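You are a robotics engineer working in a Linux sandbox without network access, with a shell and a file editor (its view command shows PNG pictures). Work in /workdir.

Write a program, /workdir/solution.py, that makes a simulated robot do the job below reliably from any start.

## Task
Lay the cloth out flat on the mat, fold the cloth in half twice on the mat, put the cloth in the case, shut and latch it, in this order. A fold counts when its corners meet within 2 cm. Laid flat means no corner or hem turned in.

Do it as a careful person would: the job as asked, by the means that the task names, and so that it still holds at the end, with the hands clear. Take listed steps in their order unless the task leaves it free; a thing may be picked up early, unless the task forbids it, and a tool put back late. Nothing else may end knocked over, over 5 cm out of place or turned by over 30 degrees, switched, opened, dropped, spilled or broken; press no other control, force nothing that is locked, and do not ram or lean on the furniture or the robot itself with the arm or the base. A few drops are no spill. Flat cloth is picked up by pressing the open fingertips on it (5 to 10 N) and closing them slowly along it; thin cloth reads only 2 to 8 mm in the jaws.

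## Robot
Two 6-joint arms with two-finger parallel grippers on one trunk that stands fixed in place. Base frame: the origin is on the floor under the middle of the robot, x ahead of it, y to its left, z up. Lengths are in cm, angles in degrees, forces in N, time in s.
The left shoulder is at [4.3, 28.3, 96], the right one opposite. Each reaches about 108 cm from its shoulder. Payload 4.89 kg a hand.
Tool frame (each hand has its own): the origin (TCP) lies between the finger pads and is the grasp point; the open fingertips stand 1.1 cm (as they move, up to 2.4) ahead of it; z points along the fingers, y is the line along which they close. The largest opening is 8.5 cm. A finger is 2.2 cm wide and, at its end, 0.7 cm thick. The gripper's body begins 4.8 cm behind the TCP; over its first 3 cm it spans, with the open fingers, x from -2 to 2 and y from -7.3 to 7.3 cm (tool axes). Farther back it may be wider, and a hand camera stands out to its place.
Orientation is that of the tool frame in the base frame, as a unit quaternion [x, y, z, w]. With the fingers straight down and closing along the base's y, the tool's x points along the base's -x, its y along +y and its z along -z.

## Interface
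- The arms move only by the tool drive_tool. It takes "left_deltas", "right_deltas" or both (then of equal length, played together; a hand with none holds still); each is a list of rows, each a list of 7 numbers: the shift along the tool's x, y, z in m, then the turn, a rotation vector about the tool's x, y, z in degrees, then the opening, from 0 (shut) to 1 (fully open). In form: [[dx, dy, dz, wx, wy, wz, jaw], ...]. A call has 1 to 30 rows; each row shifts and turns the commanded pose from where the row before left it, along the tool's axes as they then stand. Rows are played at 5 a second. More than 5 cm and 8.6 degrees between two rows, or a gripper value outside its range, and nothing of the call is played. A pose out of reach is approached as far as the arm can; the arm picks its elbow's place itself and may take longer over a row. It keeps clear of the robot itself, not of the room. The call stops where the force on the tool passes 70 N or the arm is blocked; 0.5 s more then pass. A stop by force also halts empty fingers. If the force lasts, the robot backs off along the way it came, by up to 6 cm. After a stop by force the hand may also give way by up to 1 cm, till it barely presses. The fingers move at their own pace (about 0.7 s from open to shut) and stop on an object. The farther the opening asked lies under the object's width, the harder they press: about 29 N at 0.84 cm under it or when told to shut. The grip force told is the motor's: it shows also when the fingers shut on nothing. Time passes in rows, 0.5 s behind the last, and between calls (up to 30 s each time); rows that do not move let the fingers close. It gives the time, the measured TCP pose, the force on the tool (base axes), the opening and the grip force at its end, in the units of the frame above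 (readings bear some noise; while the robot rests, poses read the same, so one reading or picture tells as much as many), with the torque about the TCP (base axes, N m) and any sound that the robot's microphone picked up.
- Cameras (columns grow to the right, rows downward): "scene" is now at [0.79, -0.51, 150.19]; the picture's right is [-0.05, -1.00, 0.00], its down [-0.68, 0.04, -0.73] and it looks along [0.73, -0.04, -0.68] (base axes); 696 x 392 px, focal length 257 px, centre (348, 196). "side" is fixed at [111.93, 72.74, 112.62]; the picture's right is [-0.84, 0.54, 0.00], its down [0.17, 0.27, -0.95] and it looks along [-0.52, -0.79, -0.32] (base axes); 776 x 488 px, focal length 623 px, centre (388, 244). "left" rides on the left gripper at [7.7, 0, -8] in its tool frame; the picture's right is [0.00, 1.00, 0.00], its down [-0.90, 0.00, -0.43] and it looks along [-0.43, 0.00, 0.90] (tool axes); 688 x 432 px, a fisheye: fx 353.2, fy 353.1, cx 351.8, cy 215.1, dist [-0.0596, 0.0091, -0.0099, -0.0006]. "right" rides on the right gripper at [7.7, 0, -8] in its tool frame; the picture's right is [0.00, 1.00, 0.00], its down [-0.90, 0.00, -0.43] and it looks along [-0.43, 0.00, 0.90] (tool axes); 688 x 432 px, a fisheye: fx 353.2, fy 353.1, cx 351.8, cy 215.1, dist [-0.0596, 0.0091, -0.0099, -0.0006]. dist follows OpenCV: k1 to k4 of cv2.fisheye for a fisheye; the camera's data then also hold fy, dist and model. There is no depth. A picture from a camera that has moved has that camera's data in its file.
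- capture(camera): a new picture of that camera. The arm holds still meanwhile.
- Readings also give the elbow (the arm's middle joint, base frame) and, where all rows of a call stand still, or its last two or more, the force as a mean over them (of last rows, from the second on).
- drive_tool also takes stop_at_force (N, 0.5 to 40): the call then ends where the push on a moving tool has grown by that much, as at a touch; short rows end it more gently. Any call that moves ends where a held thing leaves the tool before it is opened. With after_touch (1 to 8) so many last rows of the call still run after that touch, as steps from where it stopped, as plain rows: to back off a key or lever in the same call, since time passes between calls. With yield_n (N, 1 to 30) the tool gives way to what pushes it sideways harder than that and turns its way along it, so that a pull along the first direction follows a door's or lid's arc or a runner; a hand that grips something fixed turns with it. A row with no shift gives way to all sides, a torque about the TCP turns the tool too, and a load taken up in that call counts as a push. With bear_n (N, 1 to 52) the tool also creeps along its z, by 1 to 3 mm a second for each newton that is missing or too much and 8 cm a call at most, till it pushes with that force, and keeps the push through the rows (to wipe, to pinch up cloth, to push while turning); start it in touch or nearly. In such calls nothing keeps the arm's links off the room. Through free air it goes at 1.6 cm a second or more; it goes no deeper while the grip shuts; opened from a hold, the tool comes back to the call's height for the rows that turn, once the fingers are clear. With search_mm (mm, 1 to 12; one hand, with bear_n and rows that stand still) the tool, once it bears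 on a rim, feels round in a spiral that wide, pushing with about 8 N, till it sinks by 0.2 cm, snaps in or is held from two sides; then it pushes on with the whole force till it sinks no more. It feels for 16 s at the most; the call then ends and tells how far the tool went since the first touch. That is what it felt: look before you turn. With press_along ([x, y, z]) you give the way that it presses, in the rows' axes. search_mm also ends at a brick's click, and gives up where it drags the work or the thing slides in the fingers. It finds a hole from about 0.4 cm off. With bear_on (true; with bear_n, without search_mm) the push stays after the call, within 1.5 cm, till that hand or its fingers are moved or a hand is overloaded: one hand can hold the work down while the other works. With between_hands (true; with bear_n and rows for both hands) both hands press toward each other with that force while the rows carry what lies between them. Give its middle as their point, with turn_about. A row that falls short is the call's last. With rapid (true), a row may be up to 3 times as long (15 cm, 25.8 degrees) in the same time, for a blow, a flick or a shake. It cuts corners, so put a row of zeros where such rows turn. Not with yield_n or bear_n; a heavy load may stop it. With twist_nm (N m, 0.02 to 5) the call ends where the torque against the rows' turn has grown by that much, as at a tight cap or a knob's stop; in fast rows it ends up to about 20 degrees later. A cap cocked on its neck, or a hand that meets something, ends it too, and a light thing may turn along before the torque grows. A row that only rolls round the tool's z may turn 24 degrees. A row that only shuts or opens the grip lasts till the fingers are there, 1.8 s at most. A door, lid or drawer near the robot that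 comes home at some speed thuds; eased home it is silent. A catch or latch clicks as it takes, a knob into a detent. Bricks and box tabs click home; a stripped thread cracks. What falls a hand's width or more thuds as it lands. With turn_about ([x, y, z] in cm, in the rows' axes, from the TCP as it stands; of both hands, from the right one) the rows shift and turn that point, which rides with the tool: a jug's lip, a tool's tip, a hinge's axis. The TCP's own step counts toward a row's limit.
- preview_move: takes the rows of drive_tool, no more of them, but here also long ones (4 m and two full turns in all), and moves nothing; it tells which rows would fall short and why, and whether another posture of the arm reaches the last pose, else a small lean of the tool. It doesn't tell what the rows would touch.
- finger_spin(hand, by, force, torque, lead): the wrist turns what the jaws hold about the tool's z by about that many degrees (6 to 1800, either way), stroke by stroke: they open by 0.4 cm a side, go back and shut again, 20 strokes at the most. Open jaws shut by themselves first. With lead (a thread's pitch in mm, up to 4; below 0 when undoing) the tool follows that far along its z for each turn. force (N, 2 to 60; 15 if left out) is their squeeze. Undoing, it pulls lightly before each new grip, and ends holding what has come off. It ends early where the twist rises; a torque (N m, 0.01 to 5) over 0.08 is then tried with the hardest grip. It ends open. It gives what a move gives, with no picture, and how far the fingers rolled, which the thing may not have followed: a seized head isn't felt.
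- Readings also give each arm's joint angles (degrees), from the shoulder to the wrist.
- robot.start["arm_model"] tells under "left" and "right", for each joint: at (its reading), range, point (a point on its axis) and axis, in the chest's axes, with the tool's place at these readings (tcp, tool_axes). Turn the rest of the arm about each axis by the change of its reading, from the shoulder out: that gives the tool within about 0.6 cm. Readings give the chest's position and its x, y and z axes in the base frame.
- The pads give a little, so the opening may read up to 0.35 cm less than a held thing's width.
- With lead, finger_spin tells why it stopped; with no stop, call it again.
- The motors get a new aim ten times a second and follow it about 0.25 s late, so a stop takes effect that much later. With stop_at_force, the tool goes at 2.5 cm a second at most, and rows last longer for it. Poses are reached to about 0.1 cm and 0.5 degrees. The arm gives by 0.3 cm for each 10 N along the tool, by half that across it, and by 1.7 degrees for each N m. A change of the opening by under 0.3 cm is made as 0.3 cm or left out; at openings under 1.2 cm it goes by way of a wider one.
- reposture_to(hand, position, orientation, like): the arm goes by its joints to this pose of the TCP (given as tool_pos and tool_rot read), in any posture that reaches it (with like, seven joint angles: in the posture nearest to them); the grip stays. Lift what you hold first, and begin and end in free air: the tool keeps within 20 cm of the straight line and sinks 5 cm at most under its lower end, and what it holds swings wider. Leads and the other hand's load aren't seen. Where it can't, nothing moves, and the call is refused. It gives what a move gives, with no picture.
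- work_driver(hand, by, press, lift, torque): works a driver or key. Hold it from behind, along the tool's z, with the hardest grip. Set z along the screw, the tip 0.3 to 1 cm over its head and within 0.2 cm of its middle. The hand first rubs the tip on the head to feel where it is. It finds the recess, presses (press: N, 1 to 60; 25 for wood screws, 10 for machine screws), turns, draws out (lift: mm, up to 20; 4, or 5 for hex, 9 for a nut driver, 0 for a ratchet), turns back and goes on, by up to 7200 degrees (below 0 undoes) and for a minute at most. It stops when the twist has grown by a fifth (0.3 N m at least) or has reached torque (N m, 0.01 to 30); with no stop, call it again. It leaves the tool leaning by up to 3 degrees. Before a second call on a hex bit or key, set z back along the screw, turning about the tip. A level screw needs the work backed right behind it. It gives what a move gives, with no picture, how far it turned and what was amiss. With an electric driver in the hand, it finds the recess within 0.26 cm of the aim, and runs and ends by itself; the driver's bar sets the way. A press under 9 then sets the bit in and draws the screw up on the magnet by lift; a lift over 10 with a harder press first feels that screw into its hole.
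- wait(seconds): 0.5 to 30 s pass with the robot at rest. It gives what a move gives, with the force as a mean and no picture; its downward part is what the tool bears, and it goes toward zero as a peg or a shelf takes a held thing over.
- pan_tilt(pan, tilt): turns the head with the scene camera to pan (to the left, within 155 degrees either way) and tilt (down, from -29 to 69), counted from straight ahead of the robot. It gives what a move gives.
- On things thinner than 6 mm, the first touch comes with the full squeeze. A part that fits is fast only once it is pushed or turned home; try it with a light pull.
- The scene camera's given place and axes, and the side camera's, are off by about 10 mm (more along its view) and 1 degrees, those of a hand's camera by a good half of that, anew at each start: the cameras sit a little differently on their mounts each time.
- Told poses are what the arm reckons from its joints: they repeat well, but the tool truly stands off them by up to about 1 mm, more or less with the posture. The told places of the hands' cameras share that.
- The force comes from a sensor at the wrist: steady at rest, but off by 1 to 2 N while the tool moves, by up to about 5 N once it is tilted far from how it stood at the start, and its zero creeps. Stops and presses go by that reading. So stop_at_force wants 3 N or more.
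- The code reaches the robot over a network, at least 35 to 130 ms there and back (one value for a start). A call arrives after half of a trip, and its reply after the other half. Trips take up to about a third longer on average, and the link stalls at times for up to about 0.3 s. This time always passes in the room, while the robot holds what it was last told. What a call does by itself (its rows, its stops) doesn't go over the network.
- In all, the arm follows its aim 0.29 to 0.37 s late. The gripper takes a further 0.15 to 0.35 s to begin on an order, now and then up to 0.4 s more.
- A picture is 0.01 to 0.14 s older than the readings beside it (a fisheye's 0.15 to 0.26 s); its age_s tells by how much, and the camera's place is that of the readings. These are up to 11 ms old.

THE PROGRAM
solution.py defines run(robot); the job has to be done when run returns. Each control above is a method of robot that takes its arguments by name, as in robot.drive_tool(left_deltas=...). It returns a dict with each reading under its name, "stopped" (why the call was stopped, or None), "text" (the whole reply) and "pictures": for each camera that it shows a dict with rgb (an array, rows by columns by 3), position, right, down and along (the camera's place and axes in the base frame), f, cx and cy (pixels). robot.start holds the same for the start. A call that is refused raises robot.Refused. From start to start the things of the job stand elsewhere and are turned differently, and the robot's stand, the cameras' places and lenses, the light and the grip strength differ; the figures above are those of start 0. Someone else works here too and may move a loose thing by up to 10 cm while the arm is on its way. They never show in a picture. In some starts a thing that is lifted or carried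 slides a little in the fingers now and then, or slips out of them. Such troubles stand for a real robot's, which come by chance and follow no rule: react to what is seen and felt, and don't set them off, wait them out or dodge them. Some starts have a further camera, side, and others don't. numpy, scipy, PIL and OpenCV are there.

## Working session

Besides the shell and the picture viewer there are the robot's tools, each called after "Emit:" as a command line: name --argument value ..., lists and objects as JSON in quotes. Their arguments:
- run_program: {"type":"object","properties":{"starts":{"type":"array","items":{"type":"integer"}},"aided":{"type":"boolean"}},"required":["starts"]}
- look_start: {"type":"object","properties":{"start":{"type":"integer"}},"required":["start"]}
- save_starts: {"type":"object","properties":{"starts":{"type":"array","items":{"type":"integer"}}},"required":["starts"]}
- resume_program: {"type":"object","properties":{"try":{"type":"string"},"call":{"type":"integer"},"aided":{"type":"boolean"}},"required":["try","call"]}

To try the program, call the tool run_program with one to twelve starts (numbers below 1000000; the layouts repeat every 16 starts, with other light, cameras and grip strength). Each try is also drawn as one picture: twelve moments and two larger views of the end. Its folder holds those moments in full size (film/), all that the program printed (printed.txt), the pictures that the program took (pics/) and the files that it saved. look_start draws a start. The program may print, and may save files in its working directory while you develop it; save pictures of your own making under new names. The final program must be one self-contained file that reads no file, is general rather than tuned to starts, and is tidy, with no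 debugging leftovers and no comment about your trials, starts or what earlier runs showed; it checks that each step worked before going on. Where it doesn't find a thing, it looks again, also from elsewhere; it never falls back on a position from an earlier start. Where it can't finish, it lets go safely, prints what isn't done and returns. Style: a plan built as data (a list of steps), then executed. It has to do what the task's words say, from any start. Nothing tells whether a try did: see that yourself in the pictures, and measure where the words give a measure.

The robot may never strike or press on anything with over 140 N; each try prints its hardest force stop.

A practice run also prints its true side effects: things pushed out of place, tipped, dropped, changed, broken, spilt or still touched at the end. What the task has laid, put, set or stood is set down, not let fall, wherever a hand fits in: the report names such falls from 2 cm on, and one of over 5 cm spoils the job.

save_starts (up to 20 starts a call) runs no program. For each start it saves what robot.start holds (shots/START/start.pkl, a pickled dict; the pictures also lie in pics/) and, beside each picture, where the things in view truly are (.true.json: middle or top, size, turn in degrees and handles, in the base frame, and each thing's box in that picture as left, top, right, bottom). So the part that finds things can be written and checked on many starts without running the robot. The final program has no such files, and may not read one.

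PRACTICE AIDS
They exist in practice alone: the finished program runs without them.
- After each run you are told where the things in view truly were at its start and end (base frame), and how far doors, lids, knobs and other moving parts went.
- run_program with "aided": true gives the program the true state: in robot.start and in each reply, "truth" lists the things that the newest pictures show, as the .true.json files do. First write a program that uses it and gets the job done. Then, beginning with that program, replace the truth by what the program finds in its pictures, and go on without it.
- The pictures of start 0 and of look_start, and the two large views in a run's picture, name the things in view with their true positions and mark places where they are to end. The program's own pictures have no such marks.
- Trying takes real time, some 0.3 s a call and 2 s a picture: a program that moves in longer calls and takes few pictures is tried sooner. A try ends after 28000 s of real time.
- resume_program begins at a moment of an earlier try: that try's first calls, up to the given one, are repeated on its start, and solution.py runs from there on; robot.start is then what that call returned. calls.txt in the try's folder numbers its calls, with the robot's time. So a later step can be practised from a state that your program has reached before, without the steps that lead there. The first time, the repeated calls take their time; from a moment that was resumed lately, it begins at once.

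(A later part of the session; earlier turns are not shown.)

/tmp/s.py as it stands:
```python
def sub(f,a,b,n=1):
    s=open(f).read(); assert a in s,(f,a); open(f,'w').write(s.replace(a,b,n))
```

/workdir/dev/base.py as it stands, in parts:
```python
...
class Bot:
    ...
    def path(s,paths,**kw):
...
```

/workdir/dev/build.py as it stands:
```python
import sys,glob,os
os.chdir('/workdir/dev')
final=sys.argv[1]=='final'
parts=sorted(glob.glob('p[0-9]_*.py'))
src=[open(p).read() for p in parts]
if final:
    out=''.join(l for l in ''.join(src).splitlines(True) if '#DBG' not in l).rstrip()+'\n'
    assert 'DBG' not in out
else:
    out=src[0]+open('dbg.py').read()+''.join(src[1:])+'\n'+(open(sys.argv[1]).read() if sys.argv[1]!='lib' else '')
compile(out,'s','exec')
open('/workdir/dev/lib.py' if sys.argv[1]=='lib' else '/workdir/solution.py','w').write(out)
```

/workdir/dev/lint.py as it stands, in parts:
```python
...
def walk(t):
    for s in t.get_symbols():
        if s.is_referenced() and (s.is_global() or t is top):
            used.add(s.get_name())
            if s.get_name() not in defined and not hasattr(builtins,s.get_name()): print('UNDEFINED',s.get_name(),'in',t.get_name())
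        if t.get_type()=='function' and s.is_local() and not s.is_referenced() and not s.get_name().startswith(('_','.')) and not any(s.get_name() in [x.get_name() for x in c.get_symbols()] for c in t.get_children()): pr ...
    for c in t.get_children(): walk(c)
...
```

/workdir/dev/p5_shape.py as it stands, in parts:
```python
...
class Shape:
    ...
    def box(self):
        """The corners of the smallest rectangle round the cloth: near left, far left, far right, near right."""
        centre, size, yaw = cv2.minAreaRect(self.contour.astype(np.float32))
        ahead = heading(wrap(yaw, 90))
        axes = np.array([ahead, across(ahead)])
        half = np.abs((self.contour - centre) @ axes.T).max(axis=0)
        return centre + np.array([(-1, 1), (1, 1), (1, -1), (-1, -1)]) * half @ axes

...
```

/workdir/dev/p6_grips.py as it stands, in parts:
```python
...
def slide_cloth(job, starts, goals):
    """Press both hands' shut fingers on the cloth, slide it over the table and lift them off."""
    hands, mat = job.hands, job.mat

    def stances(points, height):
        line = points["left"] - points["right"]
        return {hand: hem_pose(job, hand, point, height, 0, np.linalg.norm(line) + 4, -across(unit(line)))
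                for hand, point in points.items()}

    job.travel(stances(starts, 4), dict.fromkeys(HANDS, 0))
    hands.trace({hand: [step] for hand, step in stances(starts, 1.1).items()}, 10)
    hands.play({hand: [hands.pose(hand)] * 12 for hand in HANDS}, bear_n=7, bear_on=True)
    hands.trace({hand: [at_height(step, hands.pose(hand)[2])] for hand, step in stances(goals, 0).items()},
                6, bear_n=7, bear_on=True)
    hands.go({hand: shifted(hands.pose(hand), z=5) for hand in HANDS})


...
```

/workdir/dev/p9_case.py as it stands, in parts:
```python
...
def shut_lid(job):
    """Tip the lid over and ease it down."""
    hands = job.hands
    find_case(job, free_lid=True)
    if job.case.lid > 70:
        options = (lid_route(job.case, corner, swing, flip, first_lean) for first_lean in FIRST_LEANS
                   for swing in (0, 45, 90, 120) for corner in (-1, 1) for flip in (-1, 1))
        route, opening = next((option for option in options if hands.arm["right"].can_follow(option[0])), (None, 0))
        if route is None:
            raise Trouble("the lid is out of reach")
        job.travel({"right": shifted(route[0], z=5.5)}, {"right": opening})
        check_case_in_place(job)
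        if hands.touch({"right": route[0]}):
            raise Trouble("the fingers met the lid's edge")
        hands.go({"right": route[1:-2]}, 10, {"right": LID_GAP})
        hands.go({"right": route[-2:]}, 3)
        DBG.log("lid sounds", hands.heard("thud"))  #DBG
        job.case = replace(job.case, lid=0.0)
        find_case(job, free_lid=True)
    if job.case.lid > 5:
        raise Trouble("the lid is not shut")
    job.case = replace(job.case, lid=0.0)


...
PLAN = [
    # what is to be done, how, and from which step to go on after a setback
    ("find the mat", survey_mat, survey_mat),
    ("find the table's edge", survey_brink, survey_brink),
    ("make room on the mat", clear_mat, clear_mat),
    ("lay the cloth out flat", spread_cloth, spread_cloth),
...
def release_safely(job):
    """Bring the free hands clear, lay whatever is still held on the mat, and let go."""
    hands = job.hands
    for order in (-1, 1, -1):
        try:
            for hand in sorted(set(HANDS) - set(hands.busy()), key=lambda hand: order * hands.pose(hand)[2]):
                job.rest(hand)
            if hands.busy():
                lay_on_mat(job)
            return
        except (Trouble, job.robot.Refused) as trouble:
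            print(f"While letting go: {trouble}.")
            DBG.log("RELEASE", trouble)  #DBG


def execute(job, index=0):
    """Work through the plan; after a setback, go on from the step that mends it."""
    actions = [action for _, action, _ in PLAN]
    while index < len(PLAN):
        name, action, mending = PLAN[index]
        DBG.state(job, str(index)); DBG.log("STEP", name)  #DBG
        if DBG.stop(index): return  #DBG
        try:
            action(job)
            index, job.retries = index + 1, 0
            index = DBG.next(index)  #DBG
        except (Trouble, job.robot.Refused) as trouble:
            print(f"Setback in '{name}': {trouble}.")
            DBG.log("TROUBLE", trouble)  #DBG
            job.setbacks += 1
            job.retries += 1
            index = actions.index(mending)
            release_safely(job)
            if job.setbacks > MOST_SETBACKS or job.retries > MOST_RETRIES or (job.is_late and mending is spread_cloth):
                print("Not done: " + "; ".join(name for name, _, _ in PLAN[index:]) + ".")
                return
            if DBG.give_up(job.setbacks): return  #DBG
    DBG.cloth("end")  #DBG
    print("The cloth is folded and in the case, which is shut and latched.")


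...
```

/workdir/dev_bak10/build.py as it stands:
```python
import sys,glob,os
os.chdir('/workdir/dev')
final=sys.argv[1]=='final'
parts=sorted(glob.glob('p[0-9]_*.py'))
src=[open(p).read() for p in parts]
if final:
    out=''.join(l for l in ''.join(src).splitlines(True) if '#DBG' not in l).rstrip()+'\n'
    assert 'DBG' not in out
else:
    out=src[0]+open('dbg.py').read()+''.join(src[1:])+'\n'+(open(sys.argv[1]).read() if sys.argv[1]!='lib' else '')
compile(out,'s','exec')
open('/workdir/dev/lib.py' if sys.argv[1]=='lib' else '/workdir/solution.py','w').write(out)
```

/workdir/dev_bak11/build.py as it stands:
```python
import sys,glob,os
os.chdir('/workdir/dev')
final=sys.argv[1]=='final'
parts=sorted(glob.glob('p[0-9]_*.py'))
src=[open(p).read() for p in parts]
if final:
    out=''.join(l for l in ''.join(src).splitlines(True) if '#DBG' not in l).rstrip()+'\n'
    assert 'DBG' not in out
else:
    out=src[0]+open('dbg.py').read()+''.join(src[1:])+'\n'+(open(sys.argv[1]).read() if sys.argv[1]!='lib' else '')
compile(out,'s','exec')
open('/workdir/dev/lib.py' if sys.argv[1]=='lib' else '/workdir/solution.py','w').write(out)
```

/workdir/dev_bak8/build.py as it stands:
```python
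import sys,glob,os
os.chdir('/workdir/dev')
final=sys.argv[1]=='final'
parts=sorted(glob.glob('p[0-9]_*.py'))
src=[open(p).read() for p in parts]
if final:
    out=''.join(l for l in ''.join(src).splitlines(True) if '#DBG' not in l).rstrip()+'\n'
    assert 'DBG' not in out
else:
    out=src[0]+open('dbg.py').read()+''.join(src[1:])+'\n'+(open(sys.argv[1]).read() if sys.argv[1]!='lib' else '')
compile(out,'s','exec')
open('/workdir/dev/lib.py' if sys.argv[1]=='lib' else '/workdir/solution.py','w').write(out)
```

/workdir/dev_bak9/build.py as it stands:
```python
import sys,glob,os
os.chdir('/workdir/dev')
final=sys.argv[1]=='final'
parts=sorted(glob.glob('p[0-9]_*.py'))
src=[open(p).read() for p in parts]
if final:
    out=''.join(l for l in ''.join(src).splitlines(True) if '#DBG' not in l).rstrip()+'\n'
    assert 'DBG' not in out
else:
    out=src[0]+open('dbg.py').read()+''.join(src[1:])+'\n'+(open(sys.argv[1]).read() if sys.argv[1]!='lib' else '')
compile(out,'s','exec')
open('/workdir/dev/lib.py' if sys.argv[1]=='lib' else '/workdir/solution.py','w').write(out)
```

Emit:
run_program --starts '[10,14,26,30,42,78,58,11,43,74,1,3]' --aided true

```text
start 10: the program ran to its end; ended at 162 s after 77 calls; force stops 0; side effects: none; picture: runs/107_start10/film.png
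truly, at the start (base frame, cm): cloth middle [83.7, 31.1, 75.6], its own corners [[92.5, 33.9, 74.1], [86.7, 26.6, 74.1], [75.5, 31.5, 74.1], [88.8, 34.6, 78.2]], 25% lying open; mat top [86.0, -5.0, 74.2], turned -90.0 degrees; case top [84.8, -29.1, 74.5], turned -41.0 degrees; case latch middle [77.4, -37.7, 78.4], turned to 75.0 degrees (shut 0.0, open 75.0); case middle [84.5, -29.5, 77.0], turned -41.0 degrees; case lid middle [93.4, -19.3, 88.9], turned to 112.0 degrees (shut 0.0, open 112.0)
truly, at the end (base frame, cm): cloth middle [83.7, 31.1, 75.6], its own corners [[92.5, 33.9, 74.1], [86.7, 26.6, 74.1], [75.5, 31.5, 74.1], [88.8, 34.6, 78.2]], 25% lying open; mat top [86.0, -5.0, 74.2], turned -90.0 degrees; case top [85.0, -28.9, 74.5], turned -41.0 degrees; case latch middle [78.6, -36.4, 79.4], turned to -0.0 degrees (shut 0.0, open 75.0)
truly, parts that move: case latch turns from 0 (shut) to 75 (open) degrees: 75 at the start, -0 to 75 on the way, -0 at the end; case lid turns from 0 (shut) to 112 (open) degrees: 112 at the start, -0 to 112 on the way, -0 at the end
(0, 10, 20, 30)
The cloth is folded and in the case, which is shut and latched.

start 14: the program ran to its end; ended at 157 s after 76 calls; force stops 0; side effects: none; picture: runs/107_start14/film.png
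truly, at the start (base frame, cm): cloth middle [72.5, 32.8, 75.9], its own corners [[80.3, 36.0, 74.1], [75.8, 27.7, 74.1], [62.0, 31.1, 74.1], [76.9, 37.2, 74.2]], 25% lying open; mat top [81.0, 0.0, 74.2], turned -90.0 degrees; case top [82.7, -41.7, 74.4], turned -64.0 degrees; case latch middle [72.5, -46.6, 78.4], turned to 75.0 degrees (shut 0.0, open 75.0); case lid middle [94.6, -36.0, 88.7], turned to 112.0 degrees (shut 0.0, open 112.0); case middle [82.3, -41.9, 76.9], turned -64.0 degrees
truly, at the end (base frame, cm): cloth middle [72.5, 32.8, 75.9], its own corners [[80.3, 36.0, 74.1], [75.8, 27.7, 74.1], [62.0, 31.1, 74.1], [76.9, 37.2, 74.2]], 25% lying open; mat top [81.0, 0.0, 74.2], turned -90.0 degrees; case top [82.9, -41.6, 74.4], turned -64.0 degrees; case latch middle [74.2, -45.8, 79.4], turned to -0.0 degrees (shut 0.0, open 75.0)
truly, parts that move: case latch turns from 0 (shut) to 75 (open) degrees: 75 at the start, -0 to 75 on the way, -0 at the end; case lid turns from 0 (shut) to 112 (open) degrees: 112 at the start, -0 to 112 on the way, -0 at the end
(30,)
The cloth is folded and in the case, which is shut and latched.

start 26: the program ran to its end; ended at 155 s after 77 calls; force stops 0; side effects: none; picture: runs/107_start26/film.png
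truly, at the start (base frame, cm): cloth middle [83.7, 31.1, 75.6], its own corners [[92.5, 33.9, 74.1], [86.7, 26.6, 74.1], [75.5, 31.5, 74.1], [88.8, 34.6, 78.2]], 25% lying open; mat top [86.0, -5.0, 74.2], turned -90.0 degrees; case top [84.8, -29.1, 74.5], turned -41.0 degrees; case latch middle [77.4, -37.7, 78.4], turned to 75.0 degrees (shut 0.0, open 75.0); case middle [84.5, -29.5, 77.0], turned -41.0 degrees; case lid middle [93.4, -19.3, 88.9], turned to 112.0 degrees (shut 0.0, open 112.0)
truly, at the end (base frame, cm): cloth middle [83.7, 31.1, 75.6], its own corners [[92.5, 33.9, 74.1], [86.7, 26.6, 74.1], [75.5, 31.5, 74.1], [88.8, 34.6, 78.2]], 25% lying open; mat top [86.0, -5.0, 74.2], turned -90.0 degrees; case top [85.0, -28.9, 74.5], turned -41.0 degrees; case latch middle [78.6, -36.4, 79.4], turned to -0.0 degrees (shut 0.0, open 75.0)
truly, parts that move: case latch turns from 0 (shut) to 75 (open) degrees: 75 at the start, -0 to 75 on the way, -0 at the end; case lid turns from 0 (shut) to 112 (open) degrees: 112 at the start, -0 to 112 on the way, -0 at the end
(20, 30)
The cloth is folded and in the case, which is shut and latched.

start 30: the program ran to its end; ended at 157 s after 76 calls; force stops 0; side effects: none; picture: runs/107_start30/film.png
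truly, at the start (base frame, cm): cloth middle [72.5, 32.8, 75.9], its own corners [[80.3, 36.0, 74.1], [75.8, 27.7, 74.1], [62.0, 31.1, 74.1], [76.9, 37.2, 74.2]], 25% lying open; mat top [81.0, 0.0, 74.2], turned -90.0 degrees; case top [82.7, -41.7, 74.4], turned -64.0 degrees; case latch middle [72.5, -46.6, 78.4], turned to 75.0 degrees (shut 0.0, open 75.0); case middle [82.3, -41.9, 76.9], turned -64.0 degrees; case lid middle [94.6, -36.0, 88.7], turned to 112.0 degrees (shut 0.0, open 112.0)
truly, at the end (base frame, cm): cloth middle [72.5, 32.8, 75.9], its own corners [[80.3, 36.0, 74.1], [75.8, 27.7, 74.1], [62.0, 31.1, 74.1], [76.9, 37.2, 74.2]], 25% lying open; mat top [81.0, 0.0, 74.2], turned -90.0 degrees; case latch middle [74.2, -45.8, 79.4], turned to 0.1 degrees (shut 0.0, open 75.0)
truly, parts that move: case latch turns from 0 (shut) to 75 (open) degrees: 75 at the start, 0.1 to 75 on the way, 0.1 at the end; case lid turns from 0 (shut) to 112 (open) degrees: 112 at the start, -0 to 112 on the way, -0 at the end
(20, 30)
The cloth is folded and in the case, which is shut and latched.

start 42: the program ran to its end; ended at 156 s after 78 calls; force stops 0; side effects: none; picture: runs/107_start42/film.png
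truly, at the start (base frame, cm): cloth middle [83.7, 31.1, 75.6], its own corners [[92.5, 33.9, 74.1], [86.7, 26.6, 74.1], [75.5, 31.5, 74.1], [88.8, 34.6, 78.2]], 25% lying open; mat top [86.0, -5.0, 74.2], turned -90.0 degrees; case top [84.8, -29.1, 74.5], turned -41.0 degrees; case latch middle [77.4, -37.7, 78.4], turned to 75.0 degrees (shut 0.0, open 75.0); case lid middle [93.4, -19.3, 88.9], turned to 112.0 degrees (shut 0.0, open 112.0); case middle [84.5, -29.5, 77.0], turned -41.0 degrees
truly, at the end (base frame, cm): cloth middle [83.7, 31.1, 75.6], its own corners [[92.5, 33.9, 74.1], [86.7, 26.6, 74.1], [75.5, 31.5, 74.1], [88.8, 34.6, 78.2]], 25% lying open; mat top [86.0, -5.0, 74.2], turned -90.0 degrees; case top [85.0, -28.9, 74.5], turned -41.0 degrees; case latch middle [78.7, -36.3, 79.4], turned to -0.0 degrees (shut 0.0, open 75.0)
truly, parts that move: case latch turns from 0 (shut) to 75 (open) degrees: 75 at the start, -0 to 75 on the way, -0 at the end; case lid turns from 0 (shut) to 112 (open) degrees: 112 at the start, -0 to 112 on the way, -0 at the end
(30,)
The cloth is folded and in the case, which is shut and latched.

start 78: the program ran to its end; ended at 149 s after 76 calls; force stops 0; side effects: none; picture: runs/107_start78/film.png
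truly, at the start (base frame, cm): cloth middle [72.5, 32.8, 75.9], its own corners [[80.3, 36.0, 74.1], [75.8, 27.7, 74.1], [62.0, 31.1, 74.1], [76.9, 37.2, 74.2]], 25% lying open; mat top [81.0, 0.0, 74.2], turned -90.0 degrees; case top [82.7, -41.7, 74.4], turned -64.0 degrees; case latch middle [72.5, -46.6, 78.4], turned to 75.0 degrees (shut 0.0, open 75.0); case lid middle [94.6, -36.0, 88.7], turned to 112.0 degrees (shut 0.0, open 112.0); case middle [82.3, -41.9, 76.9], turned -64.0 degrees
truly, at the end (base frame, cm): cloth middle [72.5, 32.8, 75.9], its own corners [[80.3, 36.0, 74.1], [75.8, 27.7, 74.1], [62.0, 31.1, 74.1], [76.9, 37.2, 74.2]], 25% lying open; mat top [81.0, 0.0, 74.2], turned -90.0 degrees; case top [83.0, -41.6, 74.4], turned -64.0 degrees; case latch middle [74.2, -45.8, 79.4], turned to 0.1 degrees (shut 0.0, open 75.0)
truly, parts that move: case latch turns from 0 (shut) to 75 (open) degrees: 75 at the start, 0.1 to 75 on the way, 0.1 at the end; case lid turns from 0 (shut) to 112 (open) degrees: 112 at the start, -0 to 112 on the way, -0 at the end
(0, 10, 20, 30)
The cloth is folded and in the case, which is shut and latched.

start 58: the program ran to its end; ended at 160 s after 77 calls; force stops 0; side effects: none; picture: runs/107_start58/film.png
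truly, at the start (base frame, cm): cloth middle [83.7, 31.1, 75.6], its own corners [[92.5, 33.9, 74.1], [86.7, 26.6, 74.1], [75.5, 31.5, 74.1], [88.8, 34.6, 78.2]], 25% lying open; mat top [86.0, -5.0, 74.2], turned -90.0 degrees; case top [84.8, -29.1, 74.5], turned -41.0 degrees; case latch middle [77.4, -37.7, 78.4], turned to 75.0 degrees (shut 0.0, open 75.0); case lid middle [93.4, -19.3, 88.9], turned to 112.0 degrees (shut 0.0, open 112.0); case middle [84.5, -29.5, 77.0], turned -41.0 degrees
truly, at the end (base frame, cm): cloth middle [83.7, 31.1, 75.6], its own corners [[92.5, 33.9, 74.1], [86.7, 26.6, 74.1], [75.5, 31.5, 74.1], [88.8, 34.6, 78.2]], 25% lying open; mat top [86.0, -5.0, 74.2], turned -90.0 degrees; case top [84.9, -28.9, 74.5], turned -41.0 degrees; case latch middle [78.6, -36.4, 79.4], turned to -0.0 degrees (shut 0.0, open 75.0)
truly, parts that move: case latch turns from 0 (shut) to 75 (open) degrees: 75 at the start, -0 to 75 on the way, -0 at the end; case lid turns from 0 (shut) to 112 (open) degrees: 112 at the start, -0 to 112 on the way, -0 at the end
(0, 10, 20, 30)
The cloth is folded and in the case, which is shut and latched.

start 11: the program ran to its end; ended at 151 s after 76 calls; force stops 0; side effects: none; picture: runs/107_start11/film.png
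truly, at the start (base frame, cm): cloth middle [75.0, 27.9, 76.1], its own corners [[82.7, 29.2, 74.1], [76.8, 21.7, 74.1], [63.8, 25.1, 74.1], [79.9, 31.3, 76.6]], 25% lying open; mat top [81.0, -10.0, 74.2], turned -90.0 degrees; case top [81.8, -32.0, 74.5], turned -122.0 degrees; case latch middle [72.2, -26.1, 78.6], turned to 75.0 degrees (shut 0.0, open 75.0); case middle [81.4, -31.8, 77.0], turned -122.0 degrees; case lid middle [93.0, -39.1, 88.7], turned to 112.0 degrees (shut 0.0, open 112.0)
truly, at the end (base frame, cm): cloth middle [75.0, 27.9, 76.1], its own corners [[82.7, 29.2, 74.1], [76.8, 21.7, 74.1], [63.8, 25.1, 74.1], [79.9, 31.3, 76.6]], 25% lying open; mat top [81.0, -10.0, 74.2], turned -90.0 degrees; case top [81.9, -32.1, 74.5], turned -122.0 degrees; case latch middle [73.6, -27.0, 79.6], turned to -0.0 degrees (shut 0.0, open 75.0)
truly, parts that move: case latch turns from 0 (shut) to 75 (open) degrees: 75 at the start, -0 to 75 on the way, -0 at the end; case lid turns from 0 (shut) to 112 (open) degrees: 112 at the start, -0 to 112 on the way, -0 at the end
(0, 10, 20, 30)
The cloth is folded and in the case, which is shut and latched.

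start 43: the program ran to its end; ended at 153 s after 76 calls; force stops 0; side effects: none; picture: runs/107_start43/film.png
truly, at the start (base frame, cm): cloth middle [75.0, 27.9, 76.1], its own corners [[82.7, 29.2, 74.1], [76.8, 21.7, 74.1], [63.8, 25.1, 74.1], [79.9, 31.3, 76.6]], 25% lying open; mat top [81.0, -10.0, 74.2], turned -90.0 degrees; case top [81.8, -32.0, 74.5], turned -122.0 degrees; case latch middle [72.2, -26.1, 78.6], turned to 75.0 degrees (shut 0.0, open 75.0); case middle [81.4, -31.8, 77.0], turned -122.0 degrees; case lid middle [93.0, -39.1, 88.7], turned to 112.0 degrees (shut 0.0, open 112.0)
truly, at the end (base frame, cm): cloth middle [75.0, 27.9, 76.1], its own corners [[82.7, 29.2, 74.1], [76.8, 21.7, 74.1], [63.8, 25.1, 74.1], [79.9, 31.3, 76.6]], 25% lying open; mat top [81.0, -10.0, 74.2], turned -90.0 degrees; case top [82.0, -32.1, 74.5], turned -121.0 degrees; case latch middle [73.7, -27.1, 79.6], turned to -0.0 degrees (shut 0.0, open 75.0)
truly, parts that move: case latch turns from 0 (shut) to 75 (open) degrees: 75 at the start, -0 to 75 on the way, -0 at the end; case lid turns from 0 (shut) to 112 (open) degrees: 112 at the start, -0 to 112 on the way, -0 at the end
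(0, 10, 20, 30)
The cloth is folded and in the case, which is shut and latched.

start 74: the program ran to its end; ended at 158 s after 77 calls; force stops 0; side effects: none; picture: runs/107_start74/film.png
truly, at the start (base frame, cm): cloth middle [83.7, 31.1, 75.6], its own corners [[92.5, 33.9, 74.1], [86.7, 26.6, 74.1], [75.5, 31.5, 74.1], [88.8, 34.6, 78.2]], 25% lying open; mat top [86.0, -5.0, 74.2], turned -90.0 degrees; case top [84.8, -29.1, 74.5], turned -41.0 degrees; case latch middle [77.4, -37.7, 78.4], turned to 75.0 degrees (shut 0.0, open 75.0); case lid middle [93.4, -19.3, 88.9], turned to 112.0 degrees (shut 0.0, open 112.0)
truly, at the end (base frame, cm): cloth middle [83.7, 31.1, 75.6], its own corners [[92.5, 33.9, 74.1], [86.7, 26.6, 74.1], [75.5, 31.5, 74.1], [88.8, 34.6, 78.2]], 25% lying open; mat top [86.0, -5.0, 74.2], turned -90.0 degrees; case top [85.1, -28.8, 74.5], turned -41.0 degrees; case latch middle [78.7, -36.3, 79.4], turned to -0.0 degrees (shut 0.0, open 75.0)
truly, parts that move: case latch turns from 0 (shut) to 75 (open) degrees: 75 at the start, -0 to 75 on the way, -0 at the end; case lid turns from 0 (shut) to 112 (open) degrees: 112 at the start, -0 to 112 on the way, -0 at the end
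(20, 30)
The cloth is folded and in the case, which is shut and latched.

start 1: the program ran to its end; ended at 154 s after 76 calls; force stops 0; side effects: none; picture: runs/107_start1/film.png
truly, at the start (base frame, cm): cloth middle [73.9, 31.2, 75.7], its own corners [[82.5, 33.7, 74.1], [77.1, 25.7, 74.1], [64.4, 30.8, 74.1], [77.0, 33.0, 77.4]], 25% lying open; mat top [81.0, 0.0, 74.2], turned -90.0 degrees; case top [75.8, -33.0, 74.4], turned 7.0 degrees; case lid middle [74.2, -19.9, 88.7], turned to 112.0 degrees (shut 0.0, open 112.0); case middle [75.9, -33.4, 76.9], turned 7.0 degrees; case latch middle [77.2, -44.2, 78.4], turned to 75.0 degrees (shut 0.0, open 75.0)
truly, at the end (base frame, cm): cloth middle [73.9, 31.2, 75.7], its own corners [[82.5, 33.7, 74.1], [77.1, 25.7, 74.1], [64.4, 30.8, 74.1], [77.0, 33.0, 77.4]], 25% lying open; mat top [81.0, 0.0, 74.2], turned -90.0 degrees; case top [75.8, -32.9, 74.4], turned 7.0 degrees; case latch middle [77.0, -42.6, 79.4], turned to 0.1 degrees (shut 0.0, open 75.0); case lid middle [75.8, -33.0, 80.0], turned to -0.0 degrees (shut 0.0, open 112.0)
truly, parts that move: case lid turns from 0 (shut) to 112 (open) degrees: 112 at the start, -0 to 112 on the way, -0 at the end; case latch turns from 0 (shut) to 75 (open) degrees: 75 at the start, 0.1 to 75 on the way, 0.1 at the end
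(30,)
The cloth is folded and in the case, which is shut and latched.

start 3: the program ran to its end; ended at 151 s after 76 calls; force stops 0; side effects: none; picture: runs/107_start3/film.png
truly, at the start (base frame, cm): cloth middle [74.4, 31.6, 76.1], its own corners [[80.6, 36.8, 74.7], [79.5, 27.3, 74.1], [65.2, 19.8, 74.1], [75.7, 40.2, 74.1]], 32% lying open; mat top [81.0, 0.0, 74.2], turned -90.0 degrees; case top [85.6, -29.1, 74.5], turned 127.0 degrees; case lid middle [74.8, -37.1, 88.6], turned to 112.0 degrees (shut 0.0, open 112.0); case middle [85.9, -28.9, 77.0], turned 127.0 degrees; case latch middle [94.6, -22.4, 78.6], turned to 75.0 degrees (shut 0.0, open 75.0)
truly, at the end (base frame, cm): cloth middle [74.4, 31.6, 76.1], its own corners [[80.6, 36.8, 74.7], [79.5, 27.3, 74.1], [65.2, 19.8, 74.1], [75.7, 40.2, 74.1]], 32% lying open; mat top [81.0, 0.0, 74.2], turned -90.0 degrees; case top [85.6, -29.1, 74.5], turned 127.0 degrees
truly, parts that move: case lid turns from 0 (shut) to 112 (open) degrees: 112 at the start, -0 to 112 on the way, -0 at the end; case latch turns from 0 (shut) to 75 (open) degrees: 75 at the start, 0.1 to 75 on the way, 0.1 at the end
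(0, 10, 20, 30)
The cloth is folded and in the case, which is shut and latched.
```

```bash
cd /workdir/dev; cp -r /workdir/dev /workdir/dev_bak12; python3 build.py final; cd ..; wc solution.py; grep -n "#" solution.py | grep -v "# -----" | cut -c1-150; awk 'length>130{print FILENAME": "FNR": "length}' solution.py; python3 - <<'E'
import ast,re
src=open('/workdir/solution.py').read(); t=ast.parse(src)
names=[n.name for n in ast.walk(t) if isinstance(n,(ast.FunctionDef,ast.ClassDef))]+[x.id for n in t.body if isinstance(n,ast.Assign) for tg in n.targets for x in ast.walk(tg) if isinstance(x,ast.Name)]
print('unused',[n for n in names if len(re.findall(r'\b'+n+r'\b',src))<2])
for f in ast.walk(t):
    if isinstance(f,ast.FunctionDef):
        st={x.id for x in ast.walk(f) if isinstance(x,ast.Name) and isinstance(x.ctx,ast.Store)}|{a.arg for a in f.args.args}
        ld={x.id for x in ast.walk(f) if isinstance(x,ast.Name) and isinstance(x.ctx,ast.Load)}
        if st-ld-{'_','self'}: print(f.name,st-ld)
import builtins
defined=set(names)|set(dir(builtins))|{'np','cv2','dataclass','replace','least_squares','Rotation'}
allst={x.id for x in ast.walk(t) if isinstance(x,ast.Name) and isinstance(x.ctx,ast.Store)}|{a.arg for a in ast.walk(t) if isinstance(a,ast.arg)}|{h.name for h in ast.walk(t) if isinstance(h,ast.ExceptHandler)}
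print('undefined',{x.id for x in ast.walk(t) if isinstance(x,ast.Name) and isinstance(x.ctx,ast.Load)}-defined-allst)
print(re.findall(r'\n\n\n\n+',src).__len__(), 'triple blanks'); 
for m in re.finditer(r'[^\n]\n(# -----|def |class )',src): print('no blank before',src[m.start():m.start()+60].split('\n')[1])
E
```

```text
 1856 10634 86386 solution.py
18:TIP = 2.5                      # shut fingertips ahead of the TCP
20:TABLE_GUESS = 74.0             # only for the first look; the height is then felt
198:        self.empty = dict.fromkeys(HANDS, 0.0)     # what the jaws read when shut on nothing
325:    if (kinds == TABLE).any():    # at a grazing angle the cloth looks pale, yet brighter than the table
328:    kinds[(kinds == TABLE) & ~thick(kinds == TABLE, 3)] = OTHER_THING    # streaks of sheen on the cloth
554:CASE_HALF = 9.3                # half the outer width of the square box
556:HINGE_BACK = 9.5               # hinge axis behind the box's middle
559:LATCH_FRONT = 9.9              # latch pivot ahead of the box's middle
567:    yaw: float                 # the way that its latch faces
651:MOST_SECONDS = 3000            # after so long the cloth is not laid out anew
662:        self.brink = None      # the table's near edge, as an x in the mat's axes
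664:        self.home = None       # where the case belongs
665:        self.side = 27.0       # the cloth's side, measured anew once it lies flat
666:        self.shape = None      # the cloth as last seen, as long as it has not been touched
668:        self.retries = 0       # setbacks since a step last succeeded
781:        if free_lid and abs(case.lid - LID_OPEN) < 6:    # the lid rests on its stop
791:BLUNT = 0.9                    # a corner that falls so far short of its sides' crossing is turned in
966:PINCH_WIDTH = 4.3              # the jaws' opening at the start of a pinch
967:FIRM_HOLD = 0.14               # the least that the jaws read on a pinch that will hold
968:HEM_INSET = 2.2                # from a corner to the middle of the finger that takes its hem
969:OVERHANG = 2.55                # how far a hem is drawn over the table's edge
970:BRINK_GAP = 0.5                # how far the fingertips stay off that edge
1016:        sway = 0.06 * heading(grip.yaw)    # a row that stood still would wait for the jaws
1233:MARGIN = 2.0                   # from the mat's near edge to the laid cloth
1234:CURLED = 1.0                   # a corner that stands so high would double over in the folding
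1330:        carry(job, {"right": pose(held, job.mat.z + 1.5, hands.pose("right")[3], (0, 22))})    # room for the other wrist
1403:CREASE_INSET = 2.0             # from the cloth's side to the finger that pinches its middle line
1404:PINCH_HELD = 1.85              # how much of each half a pinch takes into the jaws
1405:END_INSETS = {"left": 1.6, "right": 2.4}    # from the strip's crease and hems to the fingers that take its end
1406:END_HELD = 2.4                 # how far behind the strip's free end those fingers lay the other one
1407:END_ASIDE = 1.4                # and how far from its hems the right ones do
1408:STACK_HELD = 1.8               # how much of the folded cloth is in the jaws on its way to the case
1409:TOW_LENGTH = 11.0              # from the towed corner to the point about which the folded cloth swings
1410:TOW_ANGLE = 50.0               # how far off its diagonal it is pulled while it is to turn
1411:STACK_OVERHANG = 2.05          # how far it is towed over the table's edge
1458:        points[hand] = point + ((far - near) / 2 + 0.1) * ahead    # the near half will lie outside the bend
1483:            routes[hand].append(steps[hand] + sum(leans))    # leaning alike keeps the wrists apart
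1564:    slant = mat.place(-1, 0.7) - mat.place(0, 0)    # pulled this way, it hardly turns
1627:CASE_LIFT = 1.4                # how far the case is carried above the table
1628:LID_GAP = 2.8                  # the jaws' opening round the lid
1629:FIRST_LEANS = (0, 10, 20, 30)  # of the hand that takes the lid, as its reach needs them
1804:    # what is to be done, how, and from which step to go on after a setback
1818:MOST_RETRIES = 9               # setbacks in a row
unused []
slide_cloth {'mat'}
box {'size'}
undefined set()
0 triple blanks
no blank before class Mat:
no blank before class Case:
no blank before # --------------------------------------------------------
no blank before # --------------------------------------------------------
```

```bash
cd /workdir/dev; cat > /tmp/ed.py <<'E'
exec(open('/tmp/s.py').read())
sub('p6_grips.py','''    hands, mat = job.hands, job.mat

    def stances''','''    hands = job.hands

    def stances''')
sub('p5_shape.py','''        centre, size, yaw = cv2.minAreaRect(self.contour''','''        centre, _, yaw = cv2.minAreaRect(self.contour''')
for f in('p5_shape.py','p8_fold.py'):
    s=open(f).read().rstrip('\n')+'\n\n\n'; open(f,'w').write(s)
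sub('p9_case.py','''MOST_RETRIES = 9               # setbacks in a row
''','''MOST_RETRIES = 9               # setbacks in a row
UNREADABLE = (ValueError, IndexError, cv2.error)    # what measuring an empty or degenerate silhouette raises
''')
sub('p9_case.py','''            action(job)
''','''            action(job)
            print(f"{job.hands.reading['time_s']:.0f} s, done: {name}.")
''')
sub('p9_case.py','''        except (Trouble, job.robot.Refused) as trouble:
            print(f"Setback in '{name}': {trouble}.")''','''        except (Trouble, job.robot.Refused, *UNREADABLE) as trouble:
            print(f"{job.hands.reading['time_s']:.0f} s, setback in '{name}': {trouble}.")''')
sub('p9_case.py','''    print("The cloth is folded and in the case, which is shut and latched.")
''','')
E
python3 /tmp/ed.py; python3 build.py final; tail -62 ../solution.py; cp ../solution.py /workdir/final_v1.py
```

```text
# ---------------------------------------------------------------- the plan

def withdraw(job):
    job.rest(*HANDS)


PLAN = [
    # what is to be done, how, and from which step to go on after a setback
    ("find the mat", survey_mat, survey_mat),
    ("find the table's edge", survey_brink, survey_brink),
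    ("make room on the mat", clear_mat, clear_mat),
    ("lay the cloth out flat", spread_cloth, spread_cloth),
    ("fold the cloth once", fold_first, spread_cloth),
    ("fold the cloth again", fold_second, spread_cloth),
    ("put the cloth in the case", stow_cloth, spread_cloth),
    ("put the case back", return_case, return_case),
    ("shut the lid", shut_lid, shut_lid),
    ("latch the lid", shut_latch, shut_lid),
    ("bring the hands clear", withdraw, withdraw),
]
MOST_SETBACKS = 20
MOST_RETRIES = 9               # setbacks in a row
UNREADABLE = (ValueError, IndexError, cv2.error)    # what measuring an empty or degenerate silhouette raises


def release_safely(job):
    """Bring the free hands clear, lay whatever is still held on the mat, and let go."""
    hands = job.hands
    for order in (-1, 1, -1):
        try:
            for hand in sorted(set(HANDS) - set(hands.busy()), key=lambda hand: order * hands.pose(hand)[2]):
                job.rest(hand)
            if hands.busy():
                lay_on_mat(job)
            return
        except (Trouble, job.robot.Refused) as trouble:
            print(f"While letting go: {trouble}.")


def execute(job, index=0):
    """Work through the plan; after a setback, go on from the step that mends it."""
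    actions = [action for _, action, _ in PLAN]
    while index < len(PLAN):
        name, action, mending = PLAN[index]
        try:
            action(job)
            print(f"{job.hands.reading['time_s']:.0f} s, done: {name}.")
            index, job.retries = index + 1, 0
        except (Trouble, job.robot.Refused, *UNREADABLE) as trouble:
            print(f"{job.hands.reading['time_s']:.0f} s, setback in '{name}': {trouble}.")
            job.setbacks += 1
            job.retries += 1
            index = actions.index(mending)
            release_safely(job)
            if job.setbacks > MOST_SETBACKS or job.retries > MOST_RETRIES or (job.is_late and mending is spread_cloth):
                print("Not done: " + "; ".join(name for name, _, _ in PLAN[index:]) + ".")
                return


def run(robot):
    execute(Job(robot))
```

```bash
cd /workdir/dev; python3 - <<'E'
exec(open('/tmp/s.py').read())
sub('p9_case.py','def execute(job, index=0):','def execute(job):')
sub('p9_case.py','''    while index < len(PLAN):''','''    index = 0
    while index < len(PLAN):''')
E
python3 build.py final; cp ../solution.py /workdir/final_v1.py; python3 -c "
import sys; sys.path.insert(0,'/workdir'); import solution; print(len(solution.PLAN))"
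```

```text
11
```

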